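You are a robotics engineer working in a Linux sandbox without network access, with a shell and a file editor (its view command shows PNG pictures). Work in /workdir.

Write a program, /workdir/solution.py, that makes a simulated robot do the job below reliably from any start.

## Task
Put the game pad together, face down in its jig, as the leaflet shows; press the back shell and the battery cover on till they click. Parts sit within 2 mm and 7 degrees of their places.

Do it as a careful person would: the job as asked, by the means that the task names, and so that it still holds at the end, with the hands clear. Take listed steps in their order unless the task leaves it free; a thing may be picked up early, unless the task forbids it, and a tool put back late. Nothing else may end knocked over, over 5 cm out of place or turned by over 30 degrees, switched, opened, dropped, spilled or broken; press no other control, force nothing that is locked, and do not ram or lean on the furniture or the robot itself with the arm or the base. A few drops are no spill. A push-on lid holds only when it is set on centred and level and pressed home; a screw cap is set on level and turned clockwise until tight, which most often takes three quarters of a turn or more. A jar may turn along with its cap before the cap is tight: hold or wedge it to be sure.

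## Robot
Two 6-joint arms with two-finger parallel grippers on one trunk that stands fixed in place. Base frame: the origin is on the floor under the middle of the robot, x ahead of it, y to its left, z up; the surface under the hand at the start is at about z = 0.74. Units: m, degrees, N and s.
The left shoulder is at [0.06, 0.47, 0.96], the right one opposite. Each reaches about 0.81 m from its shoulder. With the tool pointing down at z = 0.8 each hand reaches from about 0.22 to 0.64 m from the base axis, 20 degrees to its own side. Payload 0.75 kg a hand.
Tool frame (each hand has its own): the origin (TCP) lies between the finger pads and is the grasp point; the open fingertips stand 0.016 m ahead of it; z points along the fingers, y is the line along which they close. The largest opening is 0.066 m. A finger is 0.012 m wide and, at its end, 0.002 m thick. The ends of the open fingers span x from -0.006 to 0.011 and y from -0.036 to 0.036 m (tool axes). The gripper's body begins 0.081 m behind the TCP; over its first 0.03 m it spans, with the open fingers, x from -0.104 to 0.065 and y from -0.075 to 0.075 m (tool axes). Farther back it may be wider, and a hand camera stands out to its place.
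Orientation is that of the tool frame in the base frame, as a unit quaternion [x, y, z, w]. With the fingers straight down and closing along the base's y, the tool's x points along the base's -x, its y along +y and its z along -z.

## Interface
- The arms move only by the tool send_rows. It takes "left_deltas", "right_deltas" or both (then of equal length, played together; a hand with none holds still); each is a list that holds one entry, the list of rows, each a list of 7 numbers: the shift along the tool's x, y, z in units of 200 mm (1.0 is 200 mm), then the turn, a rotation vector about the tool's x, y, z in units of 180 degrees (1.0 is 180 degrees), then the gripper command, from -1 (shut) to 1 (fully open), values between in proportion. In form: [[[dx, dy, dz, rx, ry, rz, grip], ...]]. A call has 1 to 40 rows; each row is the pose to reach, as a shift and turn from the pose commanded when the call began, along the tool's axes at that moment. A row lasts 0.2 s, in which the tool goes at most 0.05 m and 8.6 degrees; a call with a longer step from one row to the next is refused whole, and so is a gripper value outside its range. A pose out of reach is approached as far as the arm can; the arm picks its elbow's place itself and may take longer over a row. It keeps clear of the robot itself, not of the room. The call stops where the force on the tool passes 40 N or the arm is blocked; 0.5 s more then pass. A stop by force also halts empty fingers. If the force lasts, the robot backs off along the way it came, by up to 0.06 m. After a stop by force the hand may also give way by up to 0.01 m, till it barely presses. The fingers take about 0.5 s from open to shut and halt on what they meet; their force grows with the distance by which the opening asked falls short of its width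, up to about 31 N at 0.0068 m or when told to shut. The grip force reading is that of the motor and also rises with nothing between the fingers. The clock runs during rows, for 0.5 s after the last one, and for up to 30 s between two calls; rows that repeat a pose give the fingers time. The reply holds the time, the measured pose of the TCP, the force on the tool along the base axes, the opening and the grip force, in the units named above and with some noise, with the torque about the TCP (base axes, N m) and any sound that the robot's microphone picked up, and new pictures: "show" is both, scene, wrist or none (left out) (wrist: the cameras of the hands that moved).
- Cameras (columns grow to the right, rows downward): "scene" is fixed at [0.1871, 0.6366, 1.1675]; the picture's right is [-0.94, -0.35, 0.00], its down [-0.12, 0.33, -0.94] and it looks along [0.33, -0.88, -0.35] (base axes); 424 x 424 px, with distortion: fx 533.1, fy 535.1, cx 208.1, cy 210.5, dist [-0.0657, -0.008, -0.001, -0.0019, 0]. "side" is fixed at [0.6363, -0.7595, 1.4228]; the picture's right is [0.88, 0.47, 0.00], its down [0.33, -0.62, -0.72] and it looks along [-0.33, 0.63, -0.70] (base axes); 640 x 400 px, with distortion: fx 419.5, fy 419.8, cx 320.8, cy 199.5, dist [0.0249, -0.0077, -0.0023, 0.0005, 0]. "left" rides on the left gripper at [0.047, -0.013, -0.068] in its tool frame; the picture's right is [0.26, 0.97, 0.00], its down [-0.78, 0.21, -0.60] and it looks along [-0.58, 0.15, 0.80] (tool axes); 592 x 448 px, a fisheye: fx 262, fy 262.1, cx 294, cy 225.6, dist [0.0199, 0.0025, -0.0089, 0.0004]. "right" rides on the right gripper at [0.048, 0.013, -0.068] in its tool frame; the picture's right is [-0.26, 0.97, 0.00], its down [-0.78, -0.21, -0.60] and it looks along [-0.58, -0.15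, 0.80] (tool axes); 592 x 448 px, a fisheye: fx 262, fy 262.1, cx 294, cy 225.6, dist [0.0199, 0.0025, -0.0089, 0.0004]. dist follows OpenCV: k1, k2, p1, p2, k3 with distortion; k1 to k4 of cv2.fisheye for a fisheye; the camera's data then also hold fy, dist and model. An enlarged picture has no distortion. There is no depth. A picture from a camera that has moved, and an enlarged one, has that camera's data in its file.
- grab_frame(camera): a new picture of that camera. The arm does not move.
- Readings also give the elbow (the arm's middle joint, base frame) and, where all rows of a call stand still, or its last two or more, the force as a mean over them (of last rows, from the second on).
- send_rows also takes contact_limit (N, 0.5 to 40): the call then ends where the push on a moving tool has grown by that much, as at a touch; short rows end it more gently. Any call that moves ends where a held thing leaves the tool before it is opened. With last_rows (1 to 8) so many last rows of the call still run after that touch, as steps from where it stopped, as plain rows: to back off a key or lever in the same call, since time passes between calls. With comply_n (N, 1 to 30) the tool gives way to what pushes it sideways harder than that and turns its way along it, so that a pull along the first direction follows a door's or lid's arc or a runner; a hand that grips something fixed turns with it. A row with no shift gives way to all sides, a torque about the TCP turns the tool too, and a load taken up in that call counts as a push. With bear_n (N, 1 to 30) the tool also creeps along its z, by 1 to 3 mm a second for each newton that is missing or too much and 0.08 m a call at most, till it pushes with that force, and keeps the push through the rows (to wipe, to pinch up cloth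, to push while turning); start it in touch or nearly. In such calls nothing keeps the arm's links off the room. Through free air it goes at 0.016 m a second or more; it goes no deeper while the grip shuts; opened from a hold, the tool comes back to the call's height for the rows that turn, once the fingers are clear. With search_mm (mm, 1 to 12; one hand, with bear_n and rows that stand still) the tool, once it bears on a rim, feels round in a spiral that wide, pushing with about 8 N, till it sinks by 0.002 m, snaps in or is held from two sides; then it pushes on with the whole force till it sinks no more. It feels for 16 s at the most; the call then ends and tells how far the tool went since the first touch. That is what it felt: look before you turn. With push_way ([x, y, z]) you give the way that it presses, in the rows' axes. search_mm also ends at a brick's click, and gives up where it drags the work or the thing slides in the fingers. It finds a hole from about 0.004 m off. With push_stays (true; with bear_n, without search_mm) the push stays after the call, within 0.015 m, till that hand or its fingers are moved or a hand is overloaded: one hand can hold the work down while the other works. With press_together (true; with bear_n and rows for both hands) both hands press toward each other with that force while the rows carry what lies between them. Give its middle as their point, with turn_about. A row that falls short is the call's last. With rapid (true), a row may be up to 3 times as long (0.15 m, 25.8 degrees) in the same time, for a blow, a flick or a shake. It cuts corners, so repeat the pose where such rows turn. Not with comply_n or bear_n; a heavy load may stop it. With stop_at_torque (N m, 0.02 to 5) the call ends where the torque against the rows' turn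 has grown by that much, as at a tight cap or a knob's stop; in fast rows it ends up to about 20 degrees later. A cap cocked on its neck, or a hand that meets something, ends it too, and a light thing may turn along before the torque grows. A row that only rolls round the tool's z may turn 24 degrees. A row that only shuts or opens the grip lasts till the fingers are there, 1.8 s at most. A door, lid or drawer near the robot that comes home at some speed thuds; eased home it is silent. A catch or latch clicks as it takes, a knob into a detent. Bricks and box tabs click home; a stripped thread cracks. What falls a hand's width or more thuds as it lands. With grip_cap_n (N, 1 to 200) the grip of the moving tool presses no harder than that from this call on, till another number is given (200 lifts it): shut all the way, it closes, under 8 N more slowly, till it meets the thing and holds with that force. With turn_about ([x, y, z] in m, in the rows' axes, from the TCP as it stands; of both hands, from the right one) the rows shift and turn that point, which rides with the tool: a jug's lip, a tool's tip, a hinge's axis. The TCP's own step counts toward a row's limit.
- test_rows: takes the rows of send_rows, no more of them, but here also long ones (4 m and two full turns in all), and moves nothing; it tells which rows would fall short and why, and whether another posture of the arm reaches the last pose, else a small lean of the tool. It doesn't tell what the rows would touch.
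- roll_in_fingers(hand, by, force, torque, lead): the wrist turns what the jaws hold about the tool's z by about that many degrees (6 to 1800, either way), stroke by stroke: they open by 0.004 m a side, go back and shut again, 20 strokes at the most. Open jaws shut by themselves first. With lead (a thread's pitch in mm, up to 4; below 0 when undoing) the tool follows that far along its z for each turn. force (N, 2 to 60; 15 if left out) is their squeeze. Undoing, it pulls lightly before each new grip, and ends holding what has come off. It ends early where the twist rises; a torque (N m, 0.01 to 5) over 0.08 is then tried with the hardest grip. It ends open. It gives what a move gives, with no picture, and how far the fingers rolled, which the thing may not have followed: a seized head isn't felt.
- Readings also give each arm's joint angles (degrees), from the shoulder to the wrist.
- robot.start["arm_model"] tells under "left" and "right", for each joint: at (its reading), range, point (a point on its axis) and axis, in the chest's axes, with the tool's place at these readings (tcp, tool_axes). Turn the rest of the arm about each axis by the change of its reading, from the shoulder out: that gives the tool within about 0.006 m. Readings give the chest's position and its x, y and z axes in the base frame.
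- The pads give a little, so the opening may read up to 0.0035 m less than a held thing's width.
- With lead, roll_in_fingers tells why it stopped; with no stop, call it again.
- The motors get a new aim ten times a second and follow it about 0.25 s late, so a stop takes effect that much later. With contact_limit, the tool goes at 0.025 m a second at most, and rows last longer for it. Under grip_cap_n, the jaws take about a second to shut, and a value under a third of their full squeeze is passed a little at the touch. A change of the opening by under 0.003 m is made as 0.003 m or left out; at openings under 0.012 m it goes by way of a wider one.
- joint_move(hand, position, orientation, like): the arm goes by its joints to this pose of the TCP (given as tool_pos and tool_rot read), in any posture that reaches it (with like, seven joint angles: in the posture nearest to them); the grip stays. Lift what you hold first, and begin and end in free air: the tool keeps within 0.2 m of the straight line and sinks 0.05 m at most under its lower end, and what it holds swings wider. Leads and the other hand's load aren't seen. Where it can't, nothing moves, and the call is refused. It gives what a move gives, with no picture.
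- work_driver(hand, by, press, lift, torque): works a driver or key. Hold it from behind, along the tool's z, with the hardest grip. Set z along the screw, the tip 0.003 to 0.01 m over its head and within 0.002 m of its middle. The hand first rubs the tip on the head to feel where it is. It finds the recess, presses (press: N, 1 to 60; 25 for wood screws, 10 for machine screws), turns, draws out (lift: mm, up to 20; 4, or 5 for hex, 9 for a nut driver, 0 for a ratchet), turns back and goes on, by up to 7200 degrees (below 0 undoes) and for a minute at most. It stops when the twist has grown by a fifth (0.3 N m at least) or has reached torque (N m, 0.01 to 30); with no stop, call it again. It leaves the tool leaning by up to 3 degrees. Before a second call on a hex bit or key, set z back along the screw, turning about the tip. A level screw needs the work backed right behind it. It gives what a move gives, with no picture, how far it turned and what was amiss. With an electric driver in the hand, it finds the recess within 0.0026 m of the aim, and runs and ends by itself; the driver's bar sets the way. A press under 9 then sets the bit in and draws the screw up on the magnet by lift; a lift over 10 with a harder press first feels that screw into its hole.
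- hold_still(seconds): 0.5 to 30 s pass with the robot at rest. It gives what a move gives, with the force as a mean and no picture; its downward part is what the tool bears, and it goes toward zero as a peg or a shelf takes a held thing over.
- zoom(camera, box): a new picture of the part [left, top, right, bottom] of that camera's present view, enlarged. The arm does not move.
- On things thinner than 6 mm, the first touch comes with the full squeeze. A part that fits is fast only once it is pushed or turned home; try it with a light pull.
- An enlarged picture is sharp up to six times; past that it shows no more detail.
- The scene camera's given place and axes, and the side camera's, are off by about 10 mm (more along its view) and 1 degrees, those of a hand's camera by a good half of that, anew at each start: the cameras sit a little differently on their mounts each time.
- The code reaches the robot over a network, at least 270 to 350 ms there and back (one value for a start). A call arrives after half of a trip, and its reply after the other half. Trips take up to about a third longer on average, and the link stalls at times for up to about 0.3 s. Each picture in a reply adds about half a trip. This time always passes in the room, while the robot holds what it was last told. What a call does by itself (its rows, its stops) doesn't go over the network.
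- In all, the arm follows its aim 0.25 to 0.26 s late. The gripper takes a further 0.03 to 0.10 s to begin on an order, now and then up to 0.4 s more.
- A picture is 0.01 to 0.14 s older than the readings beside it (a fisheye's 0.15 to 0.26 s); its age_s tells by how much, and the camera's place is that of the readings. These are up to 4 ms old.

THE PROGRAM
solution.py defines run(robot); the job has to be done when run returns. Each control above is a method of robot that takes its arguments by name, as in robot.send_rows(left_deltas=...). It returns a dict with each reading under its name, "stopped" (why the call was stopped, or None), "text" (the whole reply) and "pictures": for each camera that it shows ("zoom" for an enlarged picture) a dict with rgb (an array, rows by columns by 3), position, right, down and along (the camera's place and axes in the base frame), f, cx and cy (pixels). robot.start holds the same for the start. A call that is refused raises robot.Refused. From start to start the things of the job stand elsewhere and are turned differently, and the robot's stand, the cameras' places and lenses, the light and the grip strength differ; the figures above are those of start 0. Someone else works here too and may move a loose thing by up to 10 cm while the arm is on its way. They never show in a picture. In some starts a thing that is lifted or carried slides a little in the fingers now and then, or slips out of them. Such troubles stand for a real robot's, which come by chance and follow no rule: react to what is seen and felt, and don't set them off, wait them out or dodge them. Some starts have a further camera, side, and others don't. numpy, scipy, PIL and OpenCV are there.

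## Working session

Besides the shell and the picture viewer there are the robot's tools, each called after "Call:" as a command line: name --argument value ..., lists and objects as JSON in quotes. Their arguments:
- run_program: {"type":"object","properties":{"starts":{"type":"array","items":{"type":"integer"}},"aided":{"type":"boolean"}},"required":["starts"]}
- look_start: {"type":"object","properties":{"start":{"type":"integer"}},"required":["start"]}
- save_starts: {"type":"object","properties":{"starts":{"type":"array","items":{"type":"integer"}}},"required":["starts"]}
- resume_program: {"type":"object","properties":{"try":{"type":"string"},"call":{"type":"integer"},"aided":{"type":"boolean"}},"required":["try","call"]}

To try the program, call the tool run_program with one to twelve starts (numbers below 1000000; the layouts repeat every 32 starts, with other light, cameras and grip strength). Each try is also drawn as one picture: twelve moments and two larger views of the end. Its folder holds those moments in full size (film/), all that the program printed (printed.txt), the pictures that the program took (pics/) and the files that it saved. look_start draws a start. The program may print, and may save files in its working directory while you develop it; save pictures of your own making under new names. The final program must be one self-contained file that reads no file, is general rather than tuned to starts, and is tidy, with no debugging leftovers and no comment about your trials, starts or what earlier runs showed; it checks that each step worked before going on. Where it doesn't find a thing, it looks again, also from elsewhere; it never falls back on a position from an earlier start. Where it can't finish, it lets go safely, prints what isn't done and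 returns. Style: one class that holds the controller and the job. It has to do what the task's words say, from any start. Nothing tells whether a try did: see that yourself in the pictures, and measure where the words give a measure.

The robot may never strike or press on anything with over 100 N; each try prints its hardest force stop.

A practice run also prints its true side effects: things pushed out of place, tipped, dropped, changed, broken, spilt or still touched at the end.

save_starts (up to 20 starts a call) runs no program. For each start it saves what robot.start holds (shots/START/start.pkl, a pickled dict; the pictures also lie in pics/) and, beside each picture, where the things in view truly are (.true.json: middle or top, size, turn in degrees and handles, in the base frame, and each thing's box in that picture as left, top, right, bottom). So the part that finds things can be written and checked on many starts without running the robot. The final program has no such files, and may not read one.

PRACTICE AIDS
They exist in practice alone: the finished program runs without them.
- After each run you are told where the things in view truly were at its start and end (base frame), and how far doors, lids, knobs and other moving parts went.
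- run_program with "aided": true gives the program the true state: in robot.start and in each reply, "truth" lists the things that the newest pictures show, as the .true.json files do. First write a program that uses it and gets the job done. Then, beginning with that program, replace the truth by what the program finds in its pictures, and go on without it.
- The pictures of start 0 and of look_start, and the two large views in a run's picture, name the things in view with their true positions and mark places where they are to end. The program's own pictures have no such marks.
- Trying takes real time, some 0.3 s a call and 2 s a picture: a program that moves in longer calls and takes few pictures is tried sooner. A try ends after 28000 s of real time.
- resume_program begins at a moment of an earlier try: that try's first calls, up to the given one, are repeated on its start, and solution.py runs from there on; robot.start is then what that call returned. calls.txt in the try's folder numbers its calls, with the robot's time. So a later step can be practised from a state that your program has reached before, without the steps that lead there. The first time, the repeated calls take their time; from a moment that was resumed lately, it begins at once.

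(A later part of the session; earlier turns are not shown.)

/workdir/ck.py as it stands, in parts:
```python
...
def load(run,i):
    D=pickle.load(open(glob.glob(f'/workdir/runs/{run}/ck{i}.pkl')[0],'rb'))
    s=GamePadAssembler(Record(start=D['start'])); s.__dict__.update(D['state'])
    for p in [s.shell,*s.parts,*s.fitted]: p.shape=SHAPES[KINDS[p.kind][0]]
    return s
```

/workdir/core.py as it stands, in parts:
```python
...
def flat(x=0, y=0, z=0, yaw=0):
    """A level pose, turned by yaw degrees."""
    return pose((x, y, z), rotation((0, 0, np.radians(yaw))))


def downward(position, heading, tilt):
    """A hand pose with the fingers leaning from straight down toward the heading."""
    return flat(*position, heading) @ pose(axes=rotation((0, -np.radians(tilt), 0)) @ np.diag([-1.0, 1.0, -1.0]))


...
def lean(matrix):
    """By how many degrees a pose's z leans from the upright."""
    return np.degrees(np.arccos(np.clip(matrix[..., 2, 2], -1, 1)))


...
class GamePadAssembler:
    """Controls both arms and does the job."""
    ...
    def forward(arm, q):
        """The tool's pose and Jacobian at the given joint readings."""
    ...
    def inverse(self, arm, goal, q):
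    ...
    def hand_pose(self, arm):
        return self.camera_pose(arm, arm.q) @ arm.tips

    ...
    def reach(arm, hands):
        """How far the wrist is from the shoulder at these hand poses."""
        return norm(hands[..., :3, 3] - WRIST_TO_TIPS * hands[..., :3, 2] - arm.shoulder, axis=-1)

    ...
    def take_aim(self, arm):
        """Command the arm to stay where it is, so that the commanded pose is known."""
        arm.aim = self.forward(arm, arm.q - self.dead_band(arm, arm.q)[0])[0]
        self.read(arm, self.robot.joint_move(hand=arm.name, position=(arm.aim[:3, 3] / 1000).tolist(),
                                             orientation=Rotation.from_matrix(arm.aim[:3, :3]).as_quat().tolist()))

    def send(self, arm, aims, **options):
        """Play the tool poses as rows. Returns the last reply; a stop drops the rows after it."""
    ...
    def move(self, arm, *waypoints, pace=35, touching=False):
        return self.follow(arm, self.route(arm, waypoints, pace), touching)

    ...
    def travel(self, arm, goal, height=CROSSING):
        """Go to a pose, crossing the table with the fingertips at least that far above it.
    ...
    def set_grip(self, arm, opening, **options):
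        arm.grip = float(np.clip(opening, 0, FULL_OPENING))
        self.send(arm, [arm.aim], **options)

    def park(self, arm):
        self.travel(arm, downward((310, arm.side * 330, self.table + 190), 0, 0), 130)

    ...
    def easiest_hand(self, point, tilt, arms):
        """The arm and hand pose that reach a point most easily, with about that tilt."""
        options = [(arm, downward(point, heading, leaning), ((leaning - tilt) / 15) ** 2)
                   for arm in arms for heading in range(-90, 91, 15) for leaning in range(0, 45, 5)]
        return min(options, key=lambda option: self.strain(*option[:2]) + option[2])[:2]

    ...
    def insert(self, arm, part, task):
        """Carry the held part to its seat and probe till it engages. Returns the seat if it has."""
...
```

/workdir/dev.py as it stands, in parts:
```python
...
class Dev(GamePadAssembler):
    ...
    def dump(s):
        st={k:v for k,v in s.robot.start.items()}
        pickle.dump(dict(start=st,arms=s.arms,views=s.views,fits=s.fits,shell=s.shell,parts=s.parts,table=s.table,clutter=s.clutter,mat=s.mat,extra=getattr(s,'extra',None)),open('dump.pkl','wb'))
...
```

```bash
cd /workdir && sed -n '/===== 11/,$p' runs/030_start3/log.txt | grep -vE "  mv|  cr|fit[0-9]|SET_GRIP [1-9]|stops so far" | cut -c1-190 | head -90
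```

```text
 921.5 ===== 11 cover call 382
 921.5 PLAN cover [411.0 58.7 741.0 y-54.0 t0.0] right c3.5 w50 l5 tilt30 off [0. 3.] 
 926.7 EXAMINE True [411.6 58.6 740.9 y-53.6 t0.1]
 926.7 PLAN cover [411.6 58.6 740.9 y-53.6 t0.1] right c3.5 w50 l5 tilt30 off [0. 3.] 
 934.8 SET_GRIP 0 -> 50.0 10.8
 937.0 HELD True 50.0 chg [ 0.28 -0.02 -0.06  0.1   0.17  0.22] [-154.8 -114.1 15.1 y35.9 t0.3]
 937.0 PICK_UP True
 937.0 BEST_SEAT [0.0 0.0 13.7 y180.0 t0.0]
 942.6 HELD True 50.0 chg [ 0.1  -0.05  0.01 -0.16  0.02 -0.14] [-0.2 -0.5 44.2 y0.2 t0.1]
 947.8 PROBE 4 [0.26 0.02 2.08] [-0.42 -0.29  0.35] 
 949.8 HELD True 50.0 chg [-0.11  0.01  0.15  0.14 -0.08  0.13] [0.5 1.5 46.3 y-0.4 t0.5]
 966.0 PROBE 4 [ 0.3  -0.16  1.03] [ 0.43 -0.03 -0.05] stir2.5 [0.34 0.02]
 967.8 HELD True 50.0 chg [-0.16 -0.01 -0.41 -0.34 -0.06  0.18] [-0.4 1.2 35.8 y-0.2 t0.1]
 967.8 INSERT True
 973.0 SEATING True [-0.29  0.81  3.05  3.72  2.78  0.5 ]
 985.1 BEAR 20 [-11.7, -11.5, 24.1] [-6.93, -5.95, 16.76] [534.78 -90.84 790.19] aim [-3.94 -2.33 22.08]
 989.8 PRESS right 20
 989.8 SEATING True [-0.22  0.14  3.36  4.59  2.93 -0.06]
 999.6 BEAR 23 [-15.7, -13.4, 28.3] [-5.38, -4.74, 18.38] [535.84 -90.25 790.24] aim [-5.15 -2.77 22.52]
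1004.5 PRESS right 23
1004.5 SEATING True [-0.31  0.32  3.07  0.48  0.26 -0.02]
1016.2 BEAR 26 [-19.0, -14.1, 31.0] [-8.09, -6.35, 19.61] [538.24 -87.05 790.36] aim [-6.41 -4.83 22.51]
1021.0 PRESS right 26
1021.0 SEATING True [-0.18  0.08  3.51  4.56  2.68 -0.07]
1031.8 STOP stopped in row 16 (right hand): the force on the tool passed its limit at 40 N (the readings are from after the stop); the commanded pose is now the measured one
1031.8 BEAR 29 [2.2, 1.1, 2.8] [-6.69, -5.69, 17.97] [538.23 -86.96 791.59] aim [ 4.77  3.93 19.42]
1031.8 TEXT ['stopped in row 16 (right hand): the force on the tool passed its limit at 40 N (the readings are from after the stop); the commanded pose is now the measured one']
1036.5 PRESS right 29
1036.5 SEATING True [-0.22  0.12  3.35  4.35  2.73 -0.06]
1048.9 STOP stopped in row 15 (right hand): the force on the tool passed its limit at 40 N (the readings are from after the stop); the commanded pose is now the measured one
1048.9 BEAR 30 [2.6, 2.4, 2.9] [-8.37, -6.69, 17.97] [539.12 -85.18 791.36] aim [ 4.97  4.36 20.04]
1048.9 TEXT ['stopped in row 15 (right hand): the force on the tool passed its limit at 40 N (the readings are from after the stop); the commanded pose is now the measured one']
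1053.7 PRESS right 30
1053.7 SEATING True [-0.25  0.17  3.34  0.5   0.4  -0.05]
1064.6 STOP stopped in row 15 (right hand): the force on the tool passed its limit at 40 N (the readings are from after the stop); the commanded pose is now the measured one
1064.6 BEAR 30 [1.9, 1.5, 3.3] [-6.43, -5.33, 17.95] [539.33 -85.19 791.42] aim [ 5.08  4.46 20.17]
1064.6 TEXT ['stopped in row 15 (right hand): the force on the tool passed its limit at 40 N (the readings are from after the stop); the commanded pose is now the measured one']
1069.4 PRESS right 30
1069.4 PLAN cover [525.4 -96.6 777.1 y-90.0 t0.6] right c2.7 w50 l5 tilt25 off [0. 3.] 
1073.5 EXAMINE True [525.6 -96.7 777.2 y-89.9 t0.2]
1073.5 PLAN cover [525.6 -96.7 777.2 y-89.9 t0.2] right c2.7 w50 l5 tilt25 off [0. 3.] 
1081.2 SET_GRIP 0 -> 50.0 12.3
1083.4 HELD True 50.0 chg [-0.03 -0.01 -0.12  0.17  0.24 -0.17] [-1.0 1.8 53.3 y-0.0 t0.4]
1083.4 PICK_UP True
1083.4 BEST_SEAT [0.0 0.0 13.7 y180.0 t0.0]
1086.4 HELD True 50.0 chg [ 0.01 -0.03  0.1   0.06  0.02  0.04] [0.7 -0.7 43.8 y0.1 t0.1]
1099.2 PROBE 4 [0.37 0.74 2.65] [ 0.03 -0.1  -0.12] 
1101.1 HELD True 50.0 chg [-0.05  0.01  0.09 -0.01 -0.01  0.01] [-0.4 -0.4 42.5 y0.0 t0.1]
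1113.0 PROBE 4 [0.64 0.33 1.55] [ 0.41 -0.22 -0.09] stir2.5 [0.49 0.97]
1115.0 HELD True 50.0 chg [-0.04  0.04 -0.34 -0.24  0.15  0.16] [-0.6 1.0 36.1 y-0.1 t0.1]
1115.0 INSERT True
1120.2 SEATING True [ 0.51  1.63  2.07  3.02  2.06 -0.05]
1133.8 BEAR 20 [-10.5, -8.1, 24.8] [-6.11, -5.29, 16.68] [534.45 -90.65 790.16] aim [-3.55 -2.14 22.55]
1138.4 PRESS right 20
1138.4 SEATING True [-0.21  0.17  3.38  0.02 -0.1  -0.14]
1148.6 BEAR 23 [-9.9, -7.6, 26.2] [-6.08, -4.79, 18.41] [536.68 -88.63 790.29] aim [-5.13 -3.74 22.68]
1153.4 PRESS right 23
1153.4 SEATING True [-0.24  0.13  3.41 -0.15 -0.02 -0.08]
1163.5 BEAR 26 [-17.5, -13.4, 30.9] [-9.3, -7.59, 19.64] [538.63 -86.48 790.11] aim [-6.89 -5.64 22.79]
1168.4 PRESS right 26
1168.4 SEATING True [-1.56  1.24  2.19  0.05  0.1  -0.1 ]
1178.9 STOP stopped in row 15 (right hand): the force on the tool passed its limit at 40 N (the readings are from after the stop); the commanded pose is now the measured one
1178.9 BEAR 29 [1.1, 1.2, 2.8] [-6.07, -4.77, 17.3] [538.71 -87.   791.3 ] aim [ 4.95  4.   19.91]
1178.9 TEXT ['stopped in row 15 (right hand): the force on the tool passed its limit at 40 N (the readings are from after the stop); the commanded pose is now the measured one']
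1183.8 PRESS right 29
1183.8 SEATING True [-0.07 -0.01  3.33  0.53  0.32  0.  ]
1194.8 STOP stopped in row 16 (right hand): the force on the tool passed its limit at 40 N (the readings are from after the stop); the commanded pose is now the measured one
1194.8 BEAR 30 [1.6, 2.3, 2.3] [-7.28, -5.9, 18.78] [539.49 -85.31 791.41] aim [ 5.07  3.88 19.83]
1194.8 TEXT ['stopped in row 16 (right hand): the force on the tool passed its limit at 40 N (the readings are from after the stop); the commanded pose is now the measured one']
1199.6 PRESS right 30
1199.6 SEATING True [-1.83  1.25  1.84  0.61  0.33 -0.14]
1210.5 STOP stopped in row 15 (right hand): the force on the tool passed its limit at 40 N (the readings are from after the stop); the commanded pose is now the measured one
1210.5 BEAR 30 [3.0, 1.8, 1.7] [-7.01, -5.1, 18.06] [538.85 -86.63 791.3 ] aim [ 5.26  4.02 19.78]
1210.5 TEXT ['stopped in row 15 (right hand): the force on the tool passed its limit at 40 N (the readings are from after the stop); the commanded pose is now the measured one']
1215.3 PRESS right 30
1215.3 PLAN cover [525.6 -97.0 777.2 y-90.0 t0.7] right c2.7 w50 l5 tilt25 off [0. 3.] 
1219.4 EXAMINE True [525.3 -97.3 777.4 y-89.9 t0.5]
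1219.4 PLAN cover [525.3 -97.3 777.4 y-89.9 t0.5] right c2.6 w50 l5 tilt25 off [0. 3.] 
1229.6 SET_GRIP 0 -> 50.0 11.7
1231.9 HELD True 50.0 chg [-1.48 -0.07  0.7   0.15 -0.89  0.49] [-1.1 2.0 53.2 y-0.6 t1.3]
1231.9 PICK_UP True
1231.9 BEST_SEAT [0.0 0.0 13.7 y180.0 t0.0]
1235.1 HELD True 50.0 chg [-0.07 -0.03  0.2  -0.02 -0.07 -0.  ] [0.2 -0.8 42.9 y0.0 t0.2]
1242.4 PROBE 4 [0.82 0.92 2.6 ] [-0.08 -0.38 -0.12] 
1244.3 HELD True 50.0 chg [ 0.03 -0.01 -0.04 -0.05  0.04 -0.02] [-1.3 1.3 44.2 y-0.2 t0.3]
1261.7 PROBE 4 [0.26 0.07 1.53] [ 0.55  0.22 -0.01] stir2.5 [1.07 1.19]
1263.7 HELD True 50.0 chg [-0.05  0.08 -0.27 -0.15 -0.3   0.12] [-0.5 0.8 36.1 y-0.2 t0.6]
1263.7 INSERT True
1268.8 SEATING True [ 0.    0.7   2.14 -0.65  2.73  0.01]
1280.7 BEAR 20 [-11.9, -11.0, 23.7] [-5.3, -4.72, 16.74] [535.58 -91.36 789.24] aim [-4.21 -2.22 22.63]
```

```bash
cd /workdir && for r in runs/030*; do echo $r; grep -B3 -A1 "BEAR" $r/log.txt | grep -E "BEAR|  mv|snap" | awk '/  mv/{last=$0;next} {if(/BEAR/)print substr(last,8,45) substr($0,7,130); else print "      snap"}' | head -8; done; head -c 1500 runs/030_start3/calls.txt
```

```text
runs/030_start14
  mv l [480.  50. 785.] err [-1.3  -0.15  0.3 BEAR 20 [-12.0, 12.1, 24.7] [-4.33, 4.49, 16.73] [488.06  41.68 775.64] aim [-2.96  2.67 23.18]
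      snap
  mv l [480.  49. 797.] err [-1.18  0.51  0.7 BEAR 20 [-9.6, 9.8, 24.1] [-2.81, 3.49, 16.08] [489.05  40.4  787.14] aim [-3.78  3.45 24.06]
      snap
runs/030_start3
  mv r [525. -97. 785.] err [-0.43  0.37  1.0 BEAR 20 [-13.7, -10.5, 24.7] [-8.13, -6.57, 16.57] [533.47 -90.1  775.76] aim [-2.35 -1.81 23.23]
      snap
  mv r [525. -97. 798.] err [-0.23 -0.82 -0.6 BEAR 20 [-11.7, -11.5, 24.1] [-6.93, -5.95, 16.76] [534.78 -90.84 790.19] aim [-3.94 -2.33 22.08]
  mv r [524. -97. 799.] err [-0.17 -0.25  1.9 BEAR 23 [-15.7, -13.4, 28.3] [-5.38, -4.74, 18.38] [535.84 -90.25 790.24] aim [-5.15 -2.77 22.52]
  mv r [525. -96. 799.] err [-0.59 -0.87  0.9 BEAR 26 [-19.0, -14.1, 31.0] [-8.09, -6.35, 19.61] [538.24 -87.05 790.36] aim [-6.41 -4.83 22.51]
  mv r [524. -97. 799.] err [-0.68  0.09  0.8 BEAR 29 [2.2, 1.1, 2.8] [-6.69, -5.69, 17.97] [538.23 -86.96 791.59] aim [ 4.77  3.93 19.42]
  mv r [524. -97. 799.] err [-0.68  0.09  0.8 BEAR 30 [2.6, 2.4, 2.9] [-8.37, -6.69, 17.97] [539.12 -85.18 791.36] aim [ 4.97  4.36 20.04]
  mv r [525. -96. 799.] err [-0.64 -0.84 -0.1 BEAR 30 [1.9, 1.5, 3.3] [-6.43, -5.33, 17.95] [539.33 -85.19 791.42] aim [ 5.08  4.46 20.17]
runs/030_start33
  mv r [ 571. -102.  785.] err [-0.85 -1.93   BEAR 20 [-19.2, -15.0, 22.2] [-11.85, -9.26, 16.42] [580.42 -95.8  775.52] aim [-2.97 -1.73 25.14]
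  mv r [ 571. -102.  784.] err [-0.06  0.73   BEAR 23 [-16.9, -13.3, 26.4] [-9.19, -6.85, 17.25] [581.08 -94.71 774.78] aim [-3.69 -3.4  25.72]
      snap
  mv r [ 571. -102.  797.] err [-1.05 -0.3  - BEAR 20 [-15.2, -11.4, 24.0] [-5.64, -4.67, 15.27] [581.58 -95.64 786.57] aim [-4.87 -2.97 26.04]
      snap
runs/030_start34
  mv r [476. -45. 784.] err [-0.17 -0.07  0.8 BEAR 20 [-11.0, -11.3, 23.6] [-5.05, -5.52, 16.66] [484.58 -36.13 775.27] aim [-2.6  -2.98 22.37]
      snap
  mv r [477. -44. 797.] err [0.63 0.36 1.88]  BEAR 20 [-8.7, -9.0, 23.3] [-3.8, -3.76, 15.98] [485.68 -34.94 787.11] aim [-3.58 -4.21 23.67]
      snap
runs/030_start37
  mv r [475. -96. 783.] err [-1.21  0.87  0.8 BEAR 20 [-5.4, -4.0, 23.1] [-2.85, -2.62, 17.78] [480.78 -90.04 774.36] aim [-0.21 -1.11 21.06]
      snap
  mv r [475. -96. 796.] err [-0.31 -0.46 -0.5 BEAR 20 [-5.9, -6.0, 21.6] [-2.46, -2.83, 17.38] [479.72 -90.42 785.98] aim [ 0.08 -0.74 22.  ]
      snap
runs/030_start38
  mv r [475.  -6. 785.] err [-0.51  0.57  0.3 BEAR 20 [-11.8, -14.4, 24.9] [-4.47, -4.94, 15.94] [482.54   4.29 775.77] aim [-2.54 -4.43 23.64]
      snap
  mv r [475.  -6. 796.] err [-1.05 -0.72  0.6 BEAR 20 [-10.2, -11.9, 23.3] [-2.82, -3.3, 15.85] [483.26   3.98 787.04] aim [-3.29 -4.37 24.15]
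      snap
runs/030_start39
runs/030_start4
  mv r [477. -43. 783.] err [-0.2   0.67  0.3 BEAR 20 [-10.8, -9.8, 23.1] [-4.92, -4.79, 16.43] [484.66 -33.48 775.14] aim [-2.75 -3.48 21.71]
      snap
  mv r [477. -43. 796.] err [-0.69  0.11  1.2 BEAR 20 [-6.5, -6.6, 24.3] [-4.0, -4.2, 16.56] [485.52 -34.05 786.43] aim [-3.73 -3.45 23.45]
      snap
runs/030_start40
  mv r [526.  -2. 785.] err [-1.38  0.43  1.3 BEAR 20 [-10.5, -11.8, 21.5] [-9.75, -10.95, 15.18] [536.28   8.05 776.87] aim [-4.27 -4.37 26.65]
  mv r [526.  -2. 785.] err [-1.12 -0.56  1.3 BEAR 23 [-16.5, -16.4, 26.4] [-10.19, -10.99, 16.73] [538.8   10.18 776.3 ] aim [-6.27 -6.08 27.14]
      snap
  mv r [525.  -2. 798.] err [-1.79 -1.27  0.4 BEAR 20 [-11.1, -11.8, 22.6] [-7.77, -8.94, 14.82] [535.66   8.19 787.9 ] aim [-4.08 -5.63 27.62]
      snap
runs/030_start41
  mv r [480. -47. 784.] err [-0.81  0.49 -0.1 BEAR 20 [-10.3, -11.5, 24.1] [-4.21, -4.53, 16.61] [488.33 -39.56 775.64] aim [-2.97 -2.75 21.74]
      snap
  mv r [480. -47. 796.] err [ 0.22 -1.05 -0.1 BEAR 20 [-3.8, -1.6, 25.1] [-1.89, -1.76, 16.3] [488.73 -37.53 787.03] aim [-3.97 -4.26 23.06]
      snap
runs/030_start42
  mv r [479. -95. 783.] err [-0.83  0.88  0.1 BEAR 20 [-11.4, -9.0, 24.4] [-8.41, -7.2, 17.58] [485.91 -88.31 774.34] aim [-1.58 -1.68 20.7 ]
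      snap
  mv r [479. -95. 795.] err [-2.15 -0.53 -0.0 BEAR 20 [-8.4, -7.3, 21.8] [-4.52, -3.85, 17.66] [486.15 -89.2  786.04] aim [-1.27 -1.16 20.12]
      snap
runs/030_start43
  mv l [474.   4. 785.] err [-0.06 -0.07  1.1 BEAR 20 [-13.8, 15.6, 23.8] [-6.41, 7.3, 15.88] [482.69  -6.43 776.57] aim [-2.69  3.52 24.73]
  mv l [475.   4. 785.] err [-0.05 -0.42  0.8 BEAR 23 [-14.9, 18.3, 27.5] [-8.99, 10.82, 17.27] [485.55  -8.33 775.8 ] aim [-5.09  5.47 25.4 ]
      snap
  mv l [475.   4. 797.] err [-1.23 -0.57  0.0 BEAR 20 [-12.4, 15.0, 24.4] [-5.09, 5.97, 15.61] [482.49  -5.94 787.57] aim [-3.    4.13 24.09]
      snap
1 0.9 s joint_move
2 5.5 s send_rows
3 6.6 s joint_move
4 9.9 s send_rows
5 14.2 s send_rows
6 14.5 s grab_frame
7 17.5 s send_rows
8 17.9 s grab_frame
9 21.5 s send_rows
10 21.9 s grab_frame
11 24.7 s send_rows
12 25.0 s grab_frame
13 29.5 s send_rows
14 29.8 s grab_frame
15 32.8 s send_rows
16 33.2 s grab_frame
17 36.8 s send_rows
18 37.1 s grab_frame
19 40.0 s send_rows
20 40.3 s grab_frame
21 46.2 s send_rows
22 47.9 s send_rows
23 48.3 s zoom
24 49.8 s send_rows
25 53.6 s send_rows
26 54.0 s grab_frame
27 54.7 s zoom
28 59.8 s send_rows
29 60.1 s zoom
30 63.6 s send_rows
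31 64.0 s zoom
32 69.6 s send_rows
33 70.0 s zoom
34 73.6 s send_rows
35 73.9 s zoom
36 79.3 s send_rows
37 79.6 s zoom
38 85.8 s send_rows
39 90.1 s send_rows
40 91.3 s send_rows
41 91.7 s zoom
42 93.2 s send_rows
43 96.7 s send_rows
44 97.0 s grab_frame
45 97.8 s zoom
46 103.2 s send_rows
47 103.5 s zoom
48 108.1 s send_rows
49 108.4 s zoom
50 115.8 s send_rows
51 116.1 s zoom
52 120.8 s send_rows
53 121.1 s zoom
54 126.3 s send_rows
55 126.6 s zoom
56 132.8 s send_rows
57 154.6 s send_rows
58 154.9 s zoom
59 163.3 s send_rows
60 167.8 s send_rows
61 168.2 s zoom
62 171.0 s send_rows
63 172.4 s send_rows
64 174.7 s send_rows
65 175.0 s zoom
66 179.0 s send_rows
67 179.3 s zoom
68 182.1 s send_rows
69 183.8 s send_rows
70 186.4 s send_rows
71 192.3 s send_rows
72 197.6 s send_rows
73 197.9 s zoom
74 201.1 s send_rows
75 201.4 s zoom
76 204.5 s send_rows
77 206.2 s send_rows
78 207.6 s send_rows
79 209.8
```

```bash
cd /workdir && cat > solution.py <<'E'
import sys
sys.path.insert(0,'/workdir')
from core import *
import pickle
def run(robot):
    s=GamePadAssembler(robot); rng=np.random.default_rng(0); out=[]
    for arm in s.arms:
        s.take_aim(arm); s.park(arm)
        base=downward((420,arm.side*150,880),-arm.side*30,10)
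        s.travel(arm,base,130)
        q0=s.inverse(arm,arm.aim,arm.q)
        for i in range(14):
            qa=q0+np.radians(rng.uniform(-3,3,6))
            r=s.send(arm,[s.forward(arm,qa)[0]]*3)
            W=np.r_[r[arm.name+'_ft_force'],r[arm.name+'_ft_torque']]
            J=s.forward(arm,arm.q)[1].copy(); J[:3]/=1000
            out.append((arm.side,qa,arm.q,J.T@W))
        s.park(arm)
    pickle.dump(out,open('k.pkl','wb'))
E
```

```text
(no output)
```

Call:
run_program --starts '[0,1]'

```text
start 0: the program ran to its end; ended at 68 s after 36 calls; force stops 0; side effects: none; picture: runs/031_start0/film.png
truly, at the start (base frame, m): orange pad button middle [0.443, -0.268, 0.746], turned 130.0 degrees; cream pad button middle [0.396, -0.19, 0.746], turned 77.0 degrees; cream pad button middle [0.342, -0.079, 0.746], turned -178.0 degrees; orange pad button middle [0.392, -0.101, 0.746], turned 5.0 degrees; direction key middle [0.445, -0.337, 0.746], turned -120.0 degrees; start key strip middle [0.298, 0.009, 0.745], turned 23.0 degrees; contact rubber middle [0.492, 0.122, 0.756], turned -117.0 degrees; contact rubber middle [0.457, 0.054, 0.756], turned -117.0 degrees; pad circuit board middle [0.529, 0.06, 0.758], turned -117.0 degrees; battery pack middle [0.362, -0.416, 0.744], turned 24.0 degrees; back shell middle [0.558, -0.349, 0.749], turned 78.0 degrees; battery cover middle [0.345, -0.277, 0.746], turned -60.0 degrees; front shell middle [0.475, -0.15, 0.759], turned -90.0 degrees; ribbed rest middle [0.502, 0.074, 0.747], turned -117.0 degrees; alcohol bottle middle [0.375, -0.532, 0.783], turned -80.0 degrees; polish bottle middle [0.3, -0.532, 0.776], turned -95.0 degrees
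truly, at the end (base frame, m): orange pad button middle [0.443, -0.268, 0.746], turned 130.0 degrees; cream pad button middle [0.396, -0.19, 0.746], turned 77.0 degrees; cream pad button middle [0.342, -0.079, 0.746], turned -178.0 degrees; orange pad button middle [0.392, -0.101, 0.746], turned 5.0 degrees; direction key middle [0.445, -0.337, 0.746], turned -120.0 degrees; start key strip middle [0.298, 0.009, 0.745], turned 23.0 degrees; contact rubber middle [0.492, 0.122, 0.756], turned -117.0 degrees; contact rubber middle [0.457, 0.054, 0.756], turned -117.0 degrees; pad circuit board middle [0.529, 0.06, 0.758], turned -117.0 degrees; battery pack middle [0.362, -0.416, 0.744], turned 24.0 degrees; back shell middle [0.558, -0.349, 0.749], turned 78.0 degrees; battery cover middle [0.345, -0.277, 0.746], turned -60.0 degrees; yellow lead middle [0.372, 0.331, 0.743]; yellow plug middle [0.484, 0.297, 0.746], turned -90.0 degrees; polish bottle middle [0.3, -0.532, 0.776], turned -95.0 degrees; yellow plug middle [0.49, 0.363, 0.746], turned -90.0 degrees

start 1: the program ran to its end; ended at 66 s after 36 calls; force stops 0; side effects: none; picture: runs/031_start1/film.png
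truly, at the start (base frame, m): orange pad button middle [0.426, -0.303, 0.746], turned 79.0 degrees; cream pad button middle [0.382, -0.089, 0.746], turned 119.0 degrees; cream pad button middle [0.407, -0.209, 0.746], turned -23.0 degrees; orange pad button middle [0.683, -0.296, 0.746], turned 16.0 degrees; direction key middle [0.467, 0.002, 0.746], turned -24.0 degrees; start key strip middle [0.579, -0.268, 0.745], turned -152.0 degrees; contact rubber middle [0.532, 0.175, 0.756], turned -83.0 degrees; contact rubber middle [0.541, 0.099, 0.756], turned -83.0 degrees; pad circuit board middle [0.597, 0.144, 0.758], turned -83.0 degrees; battery pack middle [0.487, -0.076, 0.744], turned 93.0 degrees; back shell middle [0.485, -0.207, 0.749], turned 90.0 degrees; battery cover middle [0.587, -0.357, 0.746], turned -32.0 degrees; polish bottle middle [0.4, -0.482, 0.776], turned -95.0 degrees; alcohol bottle middle [0.475, -0.482, 0.783], turned -80.0 degrees; swab tube middle [0.555, -0.481, 0.783], turned -85.0 degrees; ribbed rest middle [0.567, 0.141, 0.747], turned -83.0 degrees
truly, at the end (base frame, m): orange pad button middle [0.426, -0.303, 0.746], turned 79.0 degrees; cream pad button middle [0.382, -0.089, 0.746], turned 119.0 degrees; cream pad button middle [0.407, -0.209, 0.746], turned -23.0 degrees; orange pad button middle [0.683, -0.296, 0.746], turned 16.0 degrees; direction key middle [0.467, 0.002, 0.746], turned -24.0 degrees; start key strip middle [0.579, -0.268, 0.745], turned -152.0 degrees; contact rubber middle [0.532, 0.175, 0.756], turned -83.0 degrees; contact rubber middle [0.541, 0.099, 0.756], turned -83.0 degrees; pad circuit board middle [0.597, 0.144, 0.758], turned -83.0 degrees; battery pack middle [0.487, -0.076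, 0.744], turned 93.0 degrees; back shell middle [0.485, -0.207, 0.749], turned 90.0 degrees; battery cover middle [0.587, -0.357, 0.746], turned -32.0 degrees; polish bottle middle [0.4, -0.482, 0.776], turned -95.0 degrees; yellow lead middle [0.472, 0.381, 0.743]; alcohol bottle middle [0.475, -0.482, 0.783], turned -80.0 degrees; swab tube middle [0.555, -0.481, 0.783], turned -85.0 degrees
```

```bash
cd /workdir && cat > t14.py <<'E'
from dev import *
for r in (0,1):
    out=pickle.load(open(f'runs/031_start{r}/k.pkl','rb'))
    for side in (1,-1):
        A=np.array([o[1]-o[2] for o in out if o[0]==side]); T=np.array([o[3] for o in out if o[0]==side])
        print(r,side)
        for j in range(6):
            p=np.polyfit(A[:,j],T[:,j],1); print('  ',j,'K',round(-p[0],1),'zero at',round(np.degrees(-p[1]/p[0]),2),'res',round(np.std(T[:,j]-np.polyval(p,A[:,j])),3),'range',np.degrees([A[:,j].min(),A[:,j].max()]))
E
python t14.py
```

```text
0 1
   0 K 29.8 zero at -0.5 res 0.275 range [-0.3   0.29]
   1 K 102.8 zero at -1.04 res 1.301 range [-2.35 -0.27]
   2 K 232.7 zero at -0.25 res 1.738 range [-0.92  0.46]
   3 K 24.9 zero at -0.14 res 0.099 range [-0.24  0.25]
   4 K 126.7 zero at -0.05 res 1.373 range [-0.54  0.38]
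   5 K 1.8 zero at 0.29 res 0.045 range [-0.47  0.36]
0 -1
   0 K 38.8 zero at 0.12 res 0.286 range [-0.37  0.22]
   1 K 37.0 zero at -1.05 res 1.231 range [-2.46 -0.16]
   2 K 333.4 zero at -0.53 res 2.165 range [-1.05  0.16]
   3 K 0.7 zero at 0.84 res 0.107 range [-0.22  0.4 ]
   4 K 159.8 zero at 0.01 res 1.792 range [-0.35  0.59]
   5 K 8.7 zero at -0.08 res 0.052 range [-0.25  0.29]
1 1
   0 K 69.3 zero at -0.0 res 0.212 range [-0.3   0.17]
   1 K 85.2 zero at -1.07 res 1.271 range [-2.69 -0.08]
   2 K 368.1 zero at -0.29 res 1.143 range [-0.75  0.24]
   3 K 6.1 zero at 0.11 res 0.166 range [-0.31  0.35]
   4 K 107.2 zero at -0.16 res 1.41 range [-0.56  0.34]
   5 K 2.8 zero at -0.11 res 0.044 range [-0.64  0.36]
1 -1
   0 K 60.1 zero at -0.03 res 0.357 range [-0.21  0.32]
   1 K 19.4 zero at -1.1 res 1.517 range [-2.44 -0.01]
   2 K 471.7 zero at -0.4 res 1.817 range [-0.89  0.16]
   3 K 3.5 zero at -0.57 res 0.117 range [-0.33  0.25]
   4 K 260.0 zero at -0.1 res 1.916 range [-0.51  0.39]
   5 K 16.3 zero at 0.12 res 0.054 range [-0.2   0.35]
```

```bash
cd /workdir && cat > solution.py <<'E'
import sys
sys.path.insert(0,'/workdir')
from core import *
import pickle
np.set_printoptions(linewidth=200,suppress=True,precision=1)
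def run(robot):
    s=GamePadAssembler(robot); out=[]
    arm=s.arms[0]
    s.take_aim(arm); s.park(arm); s.set_grip(arm,0)
    for x,y in ((420,200),(560,215),(400,0)):
        spot=np.array([x,y,740.]); _,hand=s.easiest_hand(spot,0,[arm])
        print('spot',spot,'tilt',180-lean(hand),'reach',s.reach(arm,hand))
        for ang in (0,12,18,24,30):
            s.travel(arm,flat(z=14)@hand,50)
            p0=s.hand_pose(arm)[:3,3]
            v=(hand[:3,3]-arm.shoulder); out_=np.r_[v[:2]/norm(v[:2]),0]
            way=-np.cos(np.radians(ang))*np.array([0,0,1])-np.sin(np.radians(ang))*out_
            s.move(arm,flat(z=-8)@hand,pace=3,touching=True)
            p1=s.hand_pose(arm)[:3,3]
            r=s.send(arm,[arm.aim]*16,bear_n=22,push_way=(arm.aim[:3,:3].T@way).tolist())
            h=s.hand_pose(arm); p2=h[:3,3]; F=np.array(r['left_ft_force'])
            print(ang,'tangent',round(np.degrees(np.arctan2(-v[2],norm(v[:2]))),1),'touch',(p1-p0)@out_,p1[2],'drift',round((p2-p1)@out_,1),'dz',round(p2[2]-p1[2],1),'Fout',round(-F@out_,1),'Fz',F[2],r['left_mean force'] if 'left_mean force' in r else '',r['stopped'],'tilt',round(180-lean(h),1))
            s.take_aim(arm)
            s.move(arm,flat(z=15)@s.hand_pose(arm),pace=10,touching=True)
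    s.park(arm)
E
```

```text
(no output)
```

Call:
run_program --starts '[0,32]'

```text
start 0: the program ran to its end; ended at 213 s after 79 calls; force stops 0; side effects: none; picture: runs/032_start0/film.png
truly, at the start (base frame, m): orange pad button middle [0.443, -0.268, 0.746], turned 130.0 degrees; cream pad button middle [0.396, -0.19, 0.746], turned 77.0 degrees; cream pad button middle [0.342, -0.079, 0.746], turned -178.0 degrees; orange pad button middle [0.392, -0.101, 0.746], turned 5.0 degrees; direction key middle [0.445, -0.337, 0.746], turned -120.0 degrees; start key strip middle [0.298, 0.009, 0.745], turned 23.0 degrees; contact rubber middle [0.492, 0.122, 0.756], turned -117.0 degrees; contact rubber middle [0.457, 0.054, 0.756], turned -117.0 degrees; pad circuit board middle [0.529, 0.06, 0.758], turned -117.0 degrees; battery pack middle [0.362, -0.416, 0.744], turned 24.0 degrees; back shell middle [0.558, -0.349, 0.749], turned 78.0 degrees; battery cover middle [0.345, -0.277, 0.746], turned -60.0 degrees; front shell middle [0.475, -0.15, 0.759], turned -90.0 degrees; ribbed rest middle [0.502, 0.074, 0.747], turned -117.0 degrees; alcohol bottle middle [0.375, -0.532, 0.783], turned -80.0 degrees; polish bottle middle [0.3, -0.532, 0.776], turned -95.0 degrees
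truly, at the end (base frame, m): orange pad button middle [0.443, -0.268, 0.746], turned 130.0 degrees; cream pad button middle [0.396, -0.19, 0.746], turned 77.0 degrees; cream pad button middle [0.342, -0.079, 0.746], turned -178.0 degrees; orange pad button middle [0.392, -0.101, 0.746], turned 5.0 degrees; direction key middle [0.445, -0.337, 0.746], turned -120.0 degrees; start key strip middle [0.298, 0.009, 0.745], turned 23.0 degrees; contact rubber middle [0.492, 0.122, 0.756], turned -117.0 degrees; contact rubber middle [0.457, 0.054, 0.756], turned -117.0 degrees; pad circuit board middle [0.529, 0.06, 0.758], turned -117.0 degrees; battery pack middle [0.362, -0.416, 0.744], turned 24.0 degrees; back shell middle [0.558, -0.349, 0.749], turned 78.0 degrees; battery cover middle [0.345, -0.277, 0.746], turned -60.0 degrees; yellow lead middle [0.372, 0.331, 0.743]; yellow plug middle [0.484, 0.297, 0.746], turned -90.0 degrees; yellow plug middle [0.49, 0.363, 0.746], turned -90.0 degrees; red plug middle [0.485, 0.437, 0.746], turned -90.0 degrees
spot [420. 200. 740.] tilt 0.0 reach 450.0986780695984
0 tangent 26.1 touch -0.7153784610279575 740.5462285753702 drift 0.1 dz -0.0 Fout 15.4 Fz 26.8 [-11.54, 8.73, 25.44] None tilt 0.1
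12 tangent 26.1 touch 0.5050657953784612 740.3050287282281 drift 0.1 dz 0.1 Fout 8.7 Fz 25.5 [-6.14, 5.33, 25.74] None tilt 0.5
18 tangent 26.1 touch -1.6279629549358305 740.6174308494237 drift 0.3 dz -0.1 Fout 13.2 Fz 26.6 [-9.68, 6.59, 26.13] None tilt 0.7
24 tangent 26.1 touch 1.0066837592015654 740.4835276389895 drift 0.1 dz 0.0 Fout 6.3 Fz 27.7 [-5.08, 2.98, 26.19] None tilt 1.0
30 tangent 26.1 touch -1.1215166380170818 740.6682675418815 drift 0.2 dz -0.1 Fout 9.3 Fz 27.3 [-5.27, 5.29, 27.15] None tilt 1.6
spot [560. 215. 740.] tilt 10.000000000000028 reach 523.95841713694
0 tangent 21.4 touch 4.030586567005223 741.3953078529984 drift 4.7 dz -0.1 Fout 15.8 Fz 24.1 [-12.28, 5.91, 23.11] None tilt 11.7
12 tangent 21.4 touch 2.931700591919737 741.4645820036299 drift 0.7 dz -0.2 Fout 15.0 Fz 24.7 [-9.29, 5.23, 23.55] None tilt 11.4
18 tangent 21.4 touch 2.0406887172908146 741.2341346838757 drift 0.3 dz -0.1 Fout 10.1 Fz 26.7 [-6.19, 3.08, 24.13] None tilt 11.9
24 tangent 21.4 touch -0.026415582902619705 742.2841273821665 drift 1.9 dz -0.6 Fout 3.1 Fz 27.3 [-1.58, 1.01, 23.17] None tilt 12.9
30 tangent 21.4 touch 2.1995040372644294 741.5936804682591 drift 2.2 dz 0.0 Fout -6.4 Fz 30.8 [6.06, -2.4, 22.21] None tilt 15.1
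spot [400.   0. 740.] tilt 14.999999999999972 reach 524.6915945037023
0 tangent 20.8 touch 2.7270833739476115 743.0066996923175 drift 3.5 dz -0.2 Fout 21.7 Fz 24.1 [-11.26, 15.57, 22.95] None tilt 16.3
12 tangent 20.8 touch 3.5465262785737153 743.0568477645027 drift 2.6 dz -0.1 Fout 9.6 Fz 25.3 [-4.85, 6.96, 23.12] None tilt 16.8
18 tangent 20.8 touch 4.2803636741179725 743.7524634684265 drift 0.4 dz -0.7 Fout 6.1 Fz 25.5 [-1.31, 2.26, 23.02] None tilt 18.2
24 tangent 20.8 touch 5.68828243367728 743.9260738717735 drift -0.3 dz -0.8 Fout -1.3 Fz 27.3 [1.92, -2.61, 22.46] None tilt 19.4
30 tangent 20.8 touch 6.207463457976536 743.5299515906975 drift -0.5 dz -0.1 Fout -11.2 Fz 27.5 [6.53, -8.61, 21.41] None tilt 21.3

start 32: the program ran to its end; ended at 210 s after 80 calls; force stops 1, the hardest at 40 N; side effects: none; picture: runs/032_start32/film.png
truly, at the start (base frame, m): orange pad button middle [0.443, -0.268, 0.746], turned 130.0 degrees; cream pad button middle [0.396, -0.19, 0.746], turned 77.0 degrees; cream pad button middle [0.342, -0.079, 0.746], turned -178.0 degrees; orange pad button middle [0.392, -0.101, 0.746], turned 5.0 degrees; direction key middle [0.445, -0.337, 0.746], turned -120.0 degrees; start key strip middle [0.298, 0.009, 0.745], turned 23.0 degrees; contact rubber middle [0.492, 0.122, 0.756], turned -117.0 degrees; contact rubber middle [0.457, 0.054, 0.756], turned -117.0 degrees; pad circuit board middle [0.529, 0.06, 0.758], turned -117.0 degrees; battery pack middle [0.362, -0.416, 0.744], turned 24.0 degrees; back shell middle [0.558, -0.349, 0.749], turned 78.0 degrees; battery cover middle [0.345, -0.277, 0.746], turned -60.0 degrees; ribbed rest middle [0.502, 0.074, 0.747], turned -117.0 degrees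; swab tube middle [0.455, -0.531, 0.783], turned -85.0 degrees; contact spray can middle [0.535, -0.53, 0.792], turned -105.0 degrees; alcohol bottle middle [0.375, -0.532, 0.783], turned -80.0 degrees
truly, at the end (base frame, m): orange pad button middle [0.443, -0.268, 0.746], turned 130.0 degrees; cream pad button middle [0.396, -0.19, 0.746], turned 77.0 degrees; cream pad button middle [0.342, -0.079, 0.746], turned -178.0 degrees; orange pad button middle [0.392, -0.101, 0.746], turned 5.0 degrees; direction key middle [0.445, -0.337, 0.746], turned -120.0 degrees; start key strip middle [0.298, 0.009, 0.745], turned 23.0 degrees; contact rubber middle [0.492, 0.122, 0.756], turned -117.0 degrees; contact rubber middle [0.457, 0.054, 0.756], turned -117.0 degrees; pad circuit board middle [0.529, 0.06, 0.758], turned -117.0 degrees; battery pack middle [0.362, -0.416, 0.744], turned 24.0 degrees; back shell middle [0.558, -0.349, 0.749], turned 78.0 degrees; battery cover middle [0.345, -0.277, 0.746], turned -60.0 degrees; yellow lead middle [0.372, 0.331, 0.743]; yellow plug middle [0.484, 0.297, 0.746], turned -90.0 degrees; yellow plug middle [0.49, 0.363, 0.746], turned -90.0 degrees; swab tube middle [0.455, -0.531, 0.783], turned -85.0 degrees
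spot [420. 200. 740.] tilt 0.0 reach 450.01867739017234
0 tangent 26.1 touch 1.0478267679177349 740.3890815247753 drift 0.1 dz 0.0 Fout 15.4 Fz 26.9 [-12.46, 9.2, 25.29] None tilt 0.2
12 tangent 26.1 touch -1.3335032836125662 740.4880031654637 drift 0.1 dz -0.1 Fout 9.6 Fz 26.8 [-7.14, 5.64, 25.82] None tilt 0.2
18 tangent 26.1 touch 0.1387411651871162 740.3841387529474 drift 0.1 dz 0.0 Fout 13.7 Fz 27.8 [-8.66, 7.07, 25.97] None tilt 0.7
24 tangent 26.1 touch 1.9382346054859627 740.5748637851727 drift 0.2 dz 0.1 Fout 5.5 Fz 27.1 [-3.74, 2.76, 25.85] None tilt 1.7
30 tangent 26.1 touch 0.599221303190211 740.4292025653042 drift 0.1 dz 0.2 Fout 11.5 Fz 27.6 [-5.2, 3.79, 27.14] None tilt 1.6
spot [560. 215. 740.] tilt 10.000000000000028 reach 523.8691720896745
0 tangent 21.4 touch 4.964724065680861 741.3966688723756 drift 3.1 dz -0.1 Fout 17.4 Fz 24.3 [-14.04, 7.21, 23.18] None tilt 11.3
12 tangent 21.4 touch 2.5569352039816935 741.3659071190689 drift 0.2 dz -0.2 Fout 9.7 Fz 25.2 [-6.87, 3.01, 23.64] None tilt 11.3
18 tangent 21.4 touch -0.8776238704267235 741.4119366032115 drift 4.7 dz 0.1 Fout 5.1 Fz 26.6 [-3.95, 2.07, 22.83] None tilt 12.3
24 tangent 21.4 touch 0.5012150395809325 741.3086983608396 drift 0.1 dz 0.0 Fout 7.6 Fz 28.6 [-3.1, 2.02, 24.0] None tilt 12.4
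30 tangent 21.4 touch -0.4327432256257968 741.4906057383396 drift 4.0 dz 0.3 Fout -9.4 Fz 29.2 [7.87, -3.84, 21.82] None tilt 15.6
spot [400.   0. 740.] tilt 14.999999999999972 reach 524.6321090385259
0 tangent 20.8 touch 4.265967777559276 743.1750543976665 drift 2.2 dz -0.1 Fout -2.7 Fz -0.3 [-12.27, 17.38, 17.0] stopped in row 6 (left hand): the force on the tool passed its limit at 40 N (the readings are from after the stop); the commanded pose is now the measured one tilt 16.2
12 tangent 20.8 touch 6.441694948355788 743.6079708086446 drift 1.5 dz -0.6 Fout 21.5 Fz 25.4 [-5.78, 8.16, 23.27] None tilt 17.5
18 tangent 20.8 touch 5.130628005307396 743.6115755562613 drift 0.4 dz -0.5 Fout 5.2 Fz 25.3 [-1.64, 2.63, 22.83] None tilt 17.9
24 tangent 20.8 touch 3.5183487634402795 743.4493802026917 drift 0.6 dz -0.4 Fout 2.7 Fz 27.4 [0.47, -0.18, 23.04] None tilt 18.8
30 tangent 20.8 touch 3.793785025638554 742.958399050193 drift 0.1 dz 0.2 Fout -3.4 Fz 29.6 [2.44, -3.08, 22.95] None tilt 20.1
```

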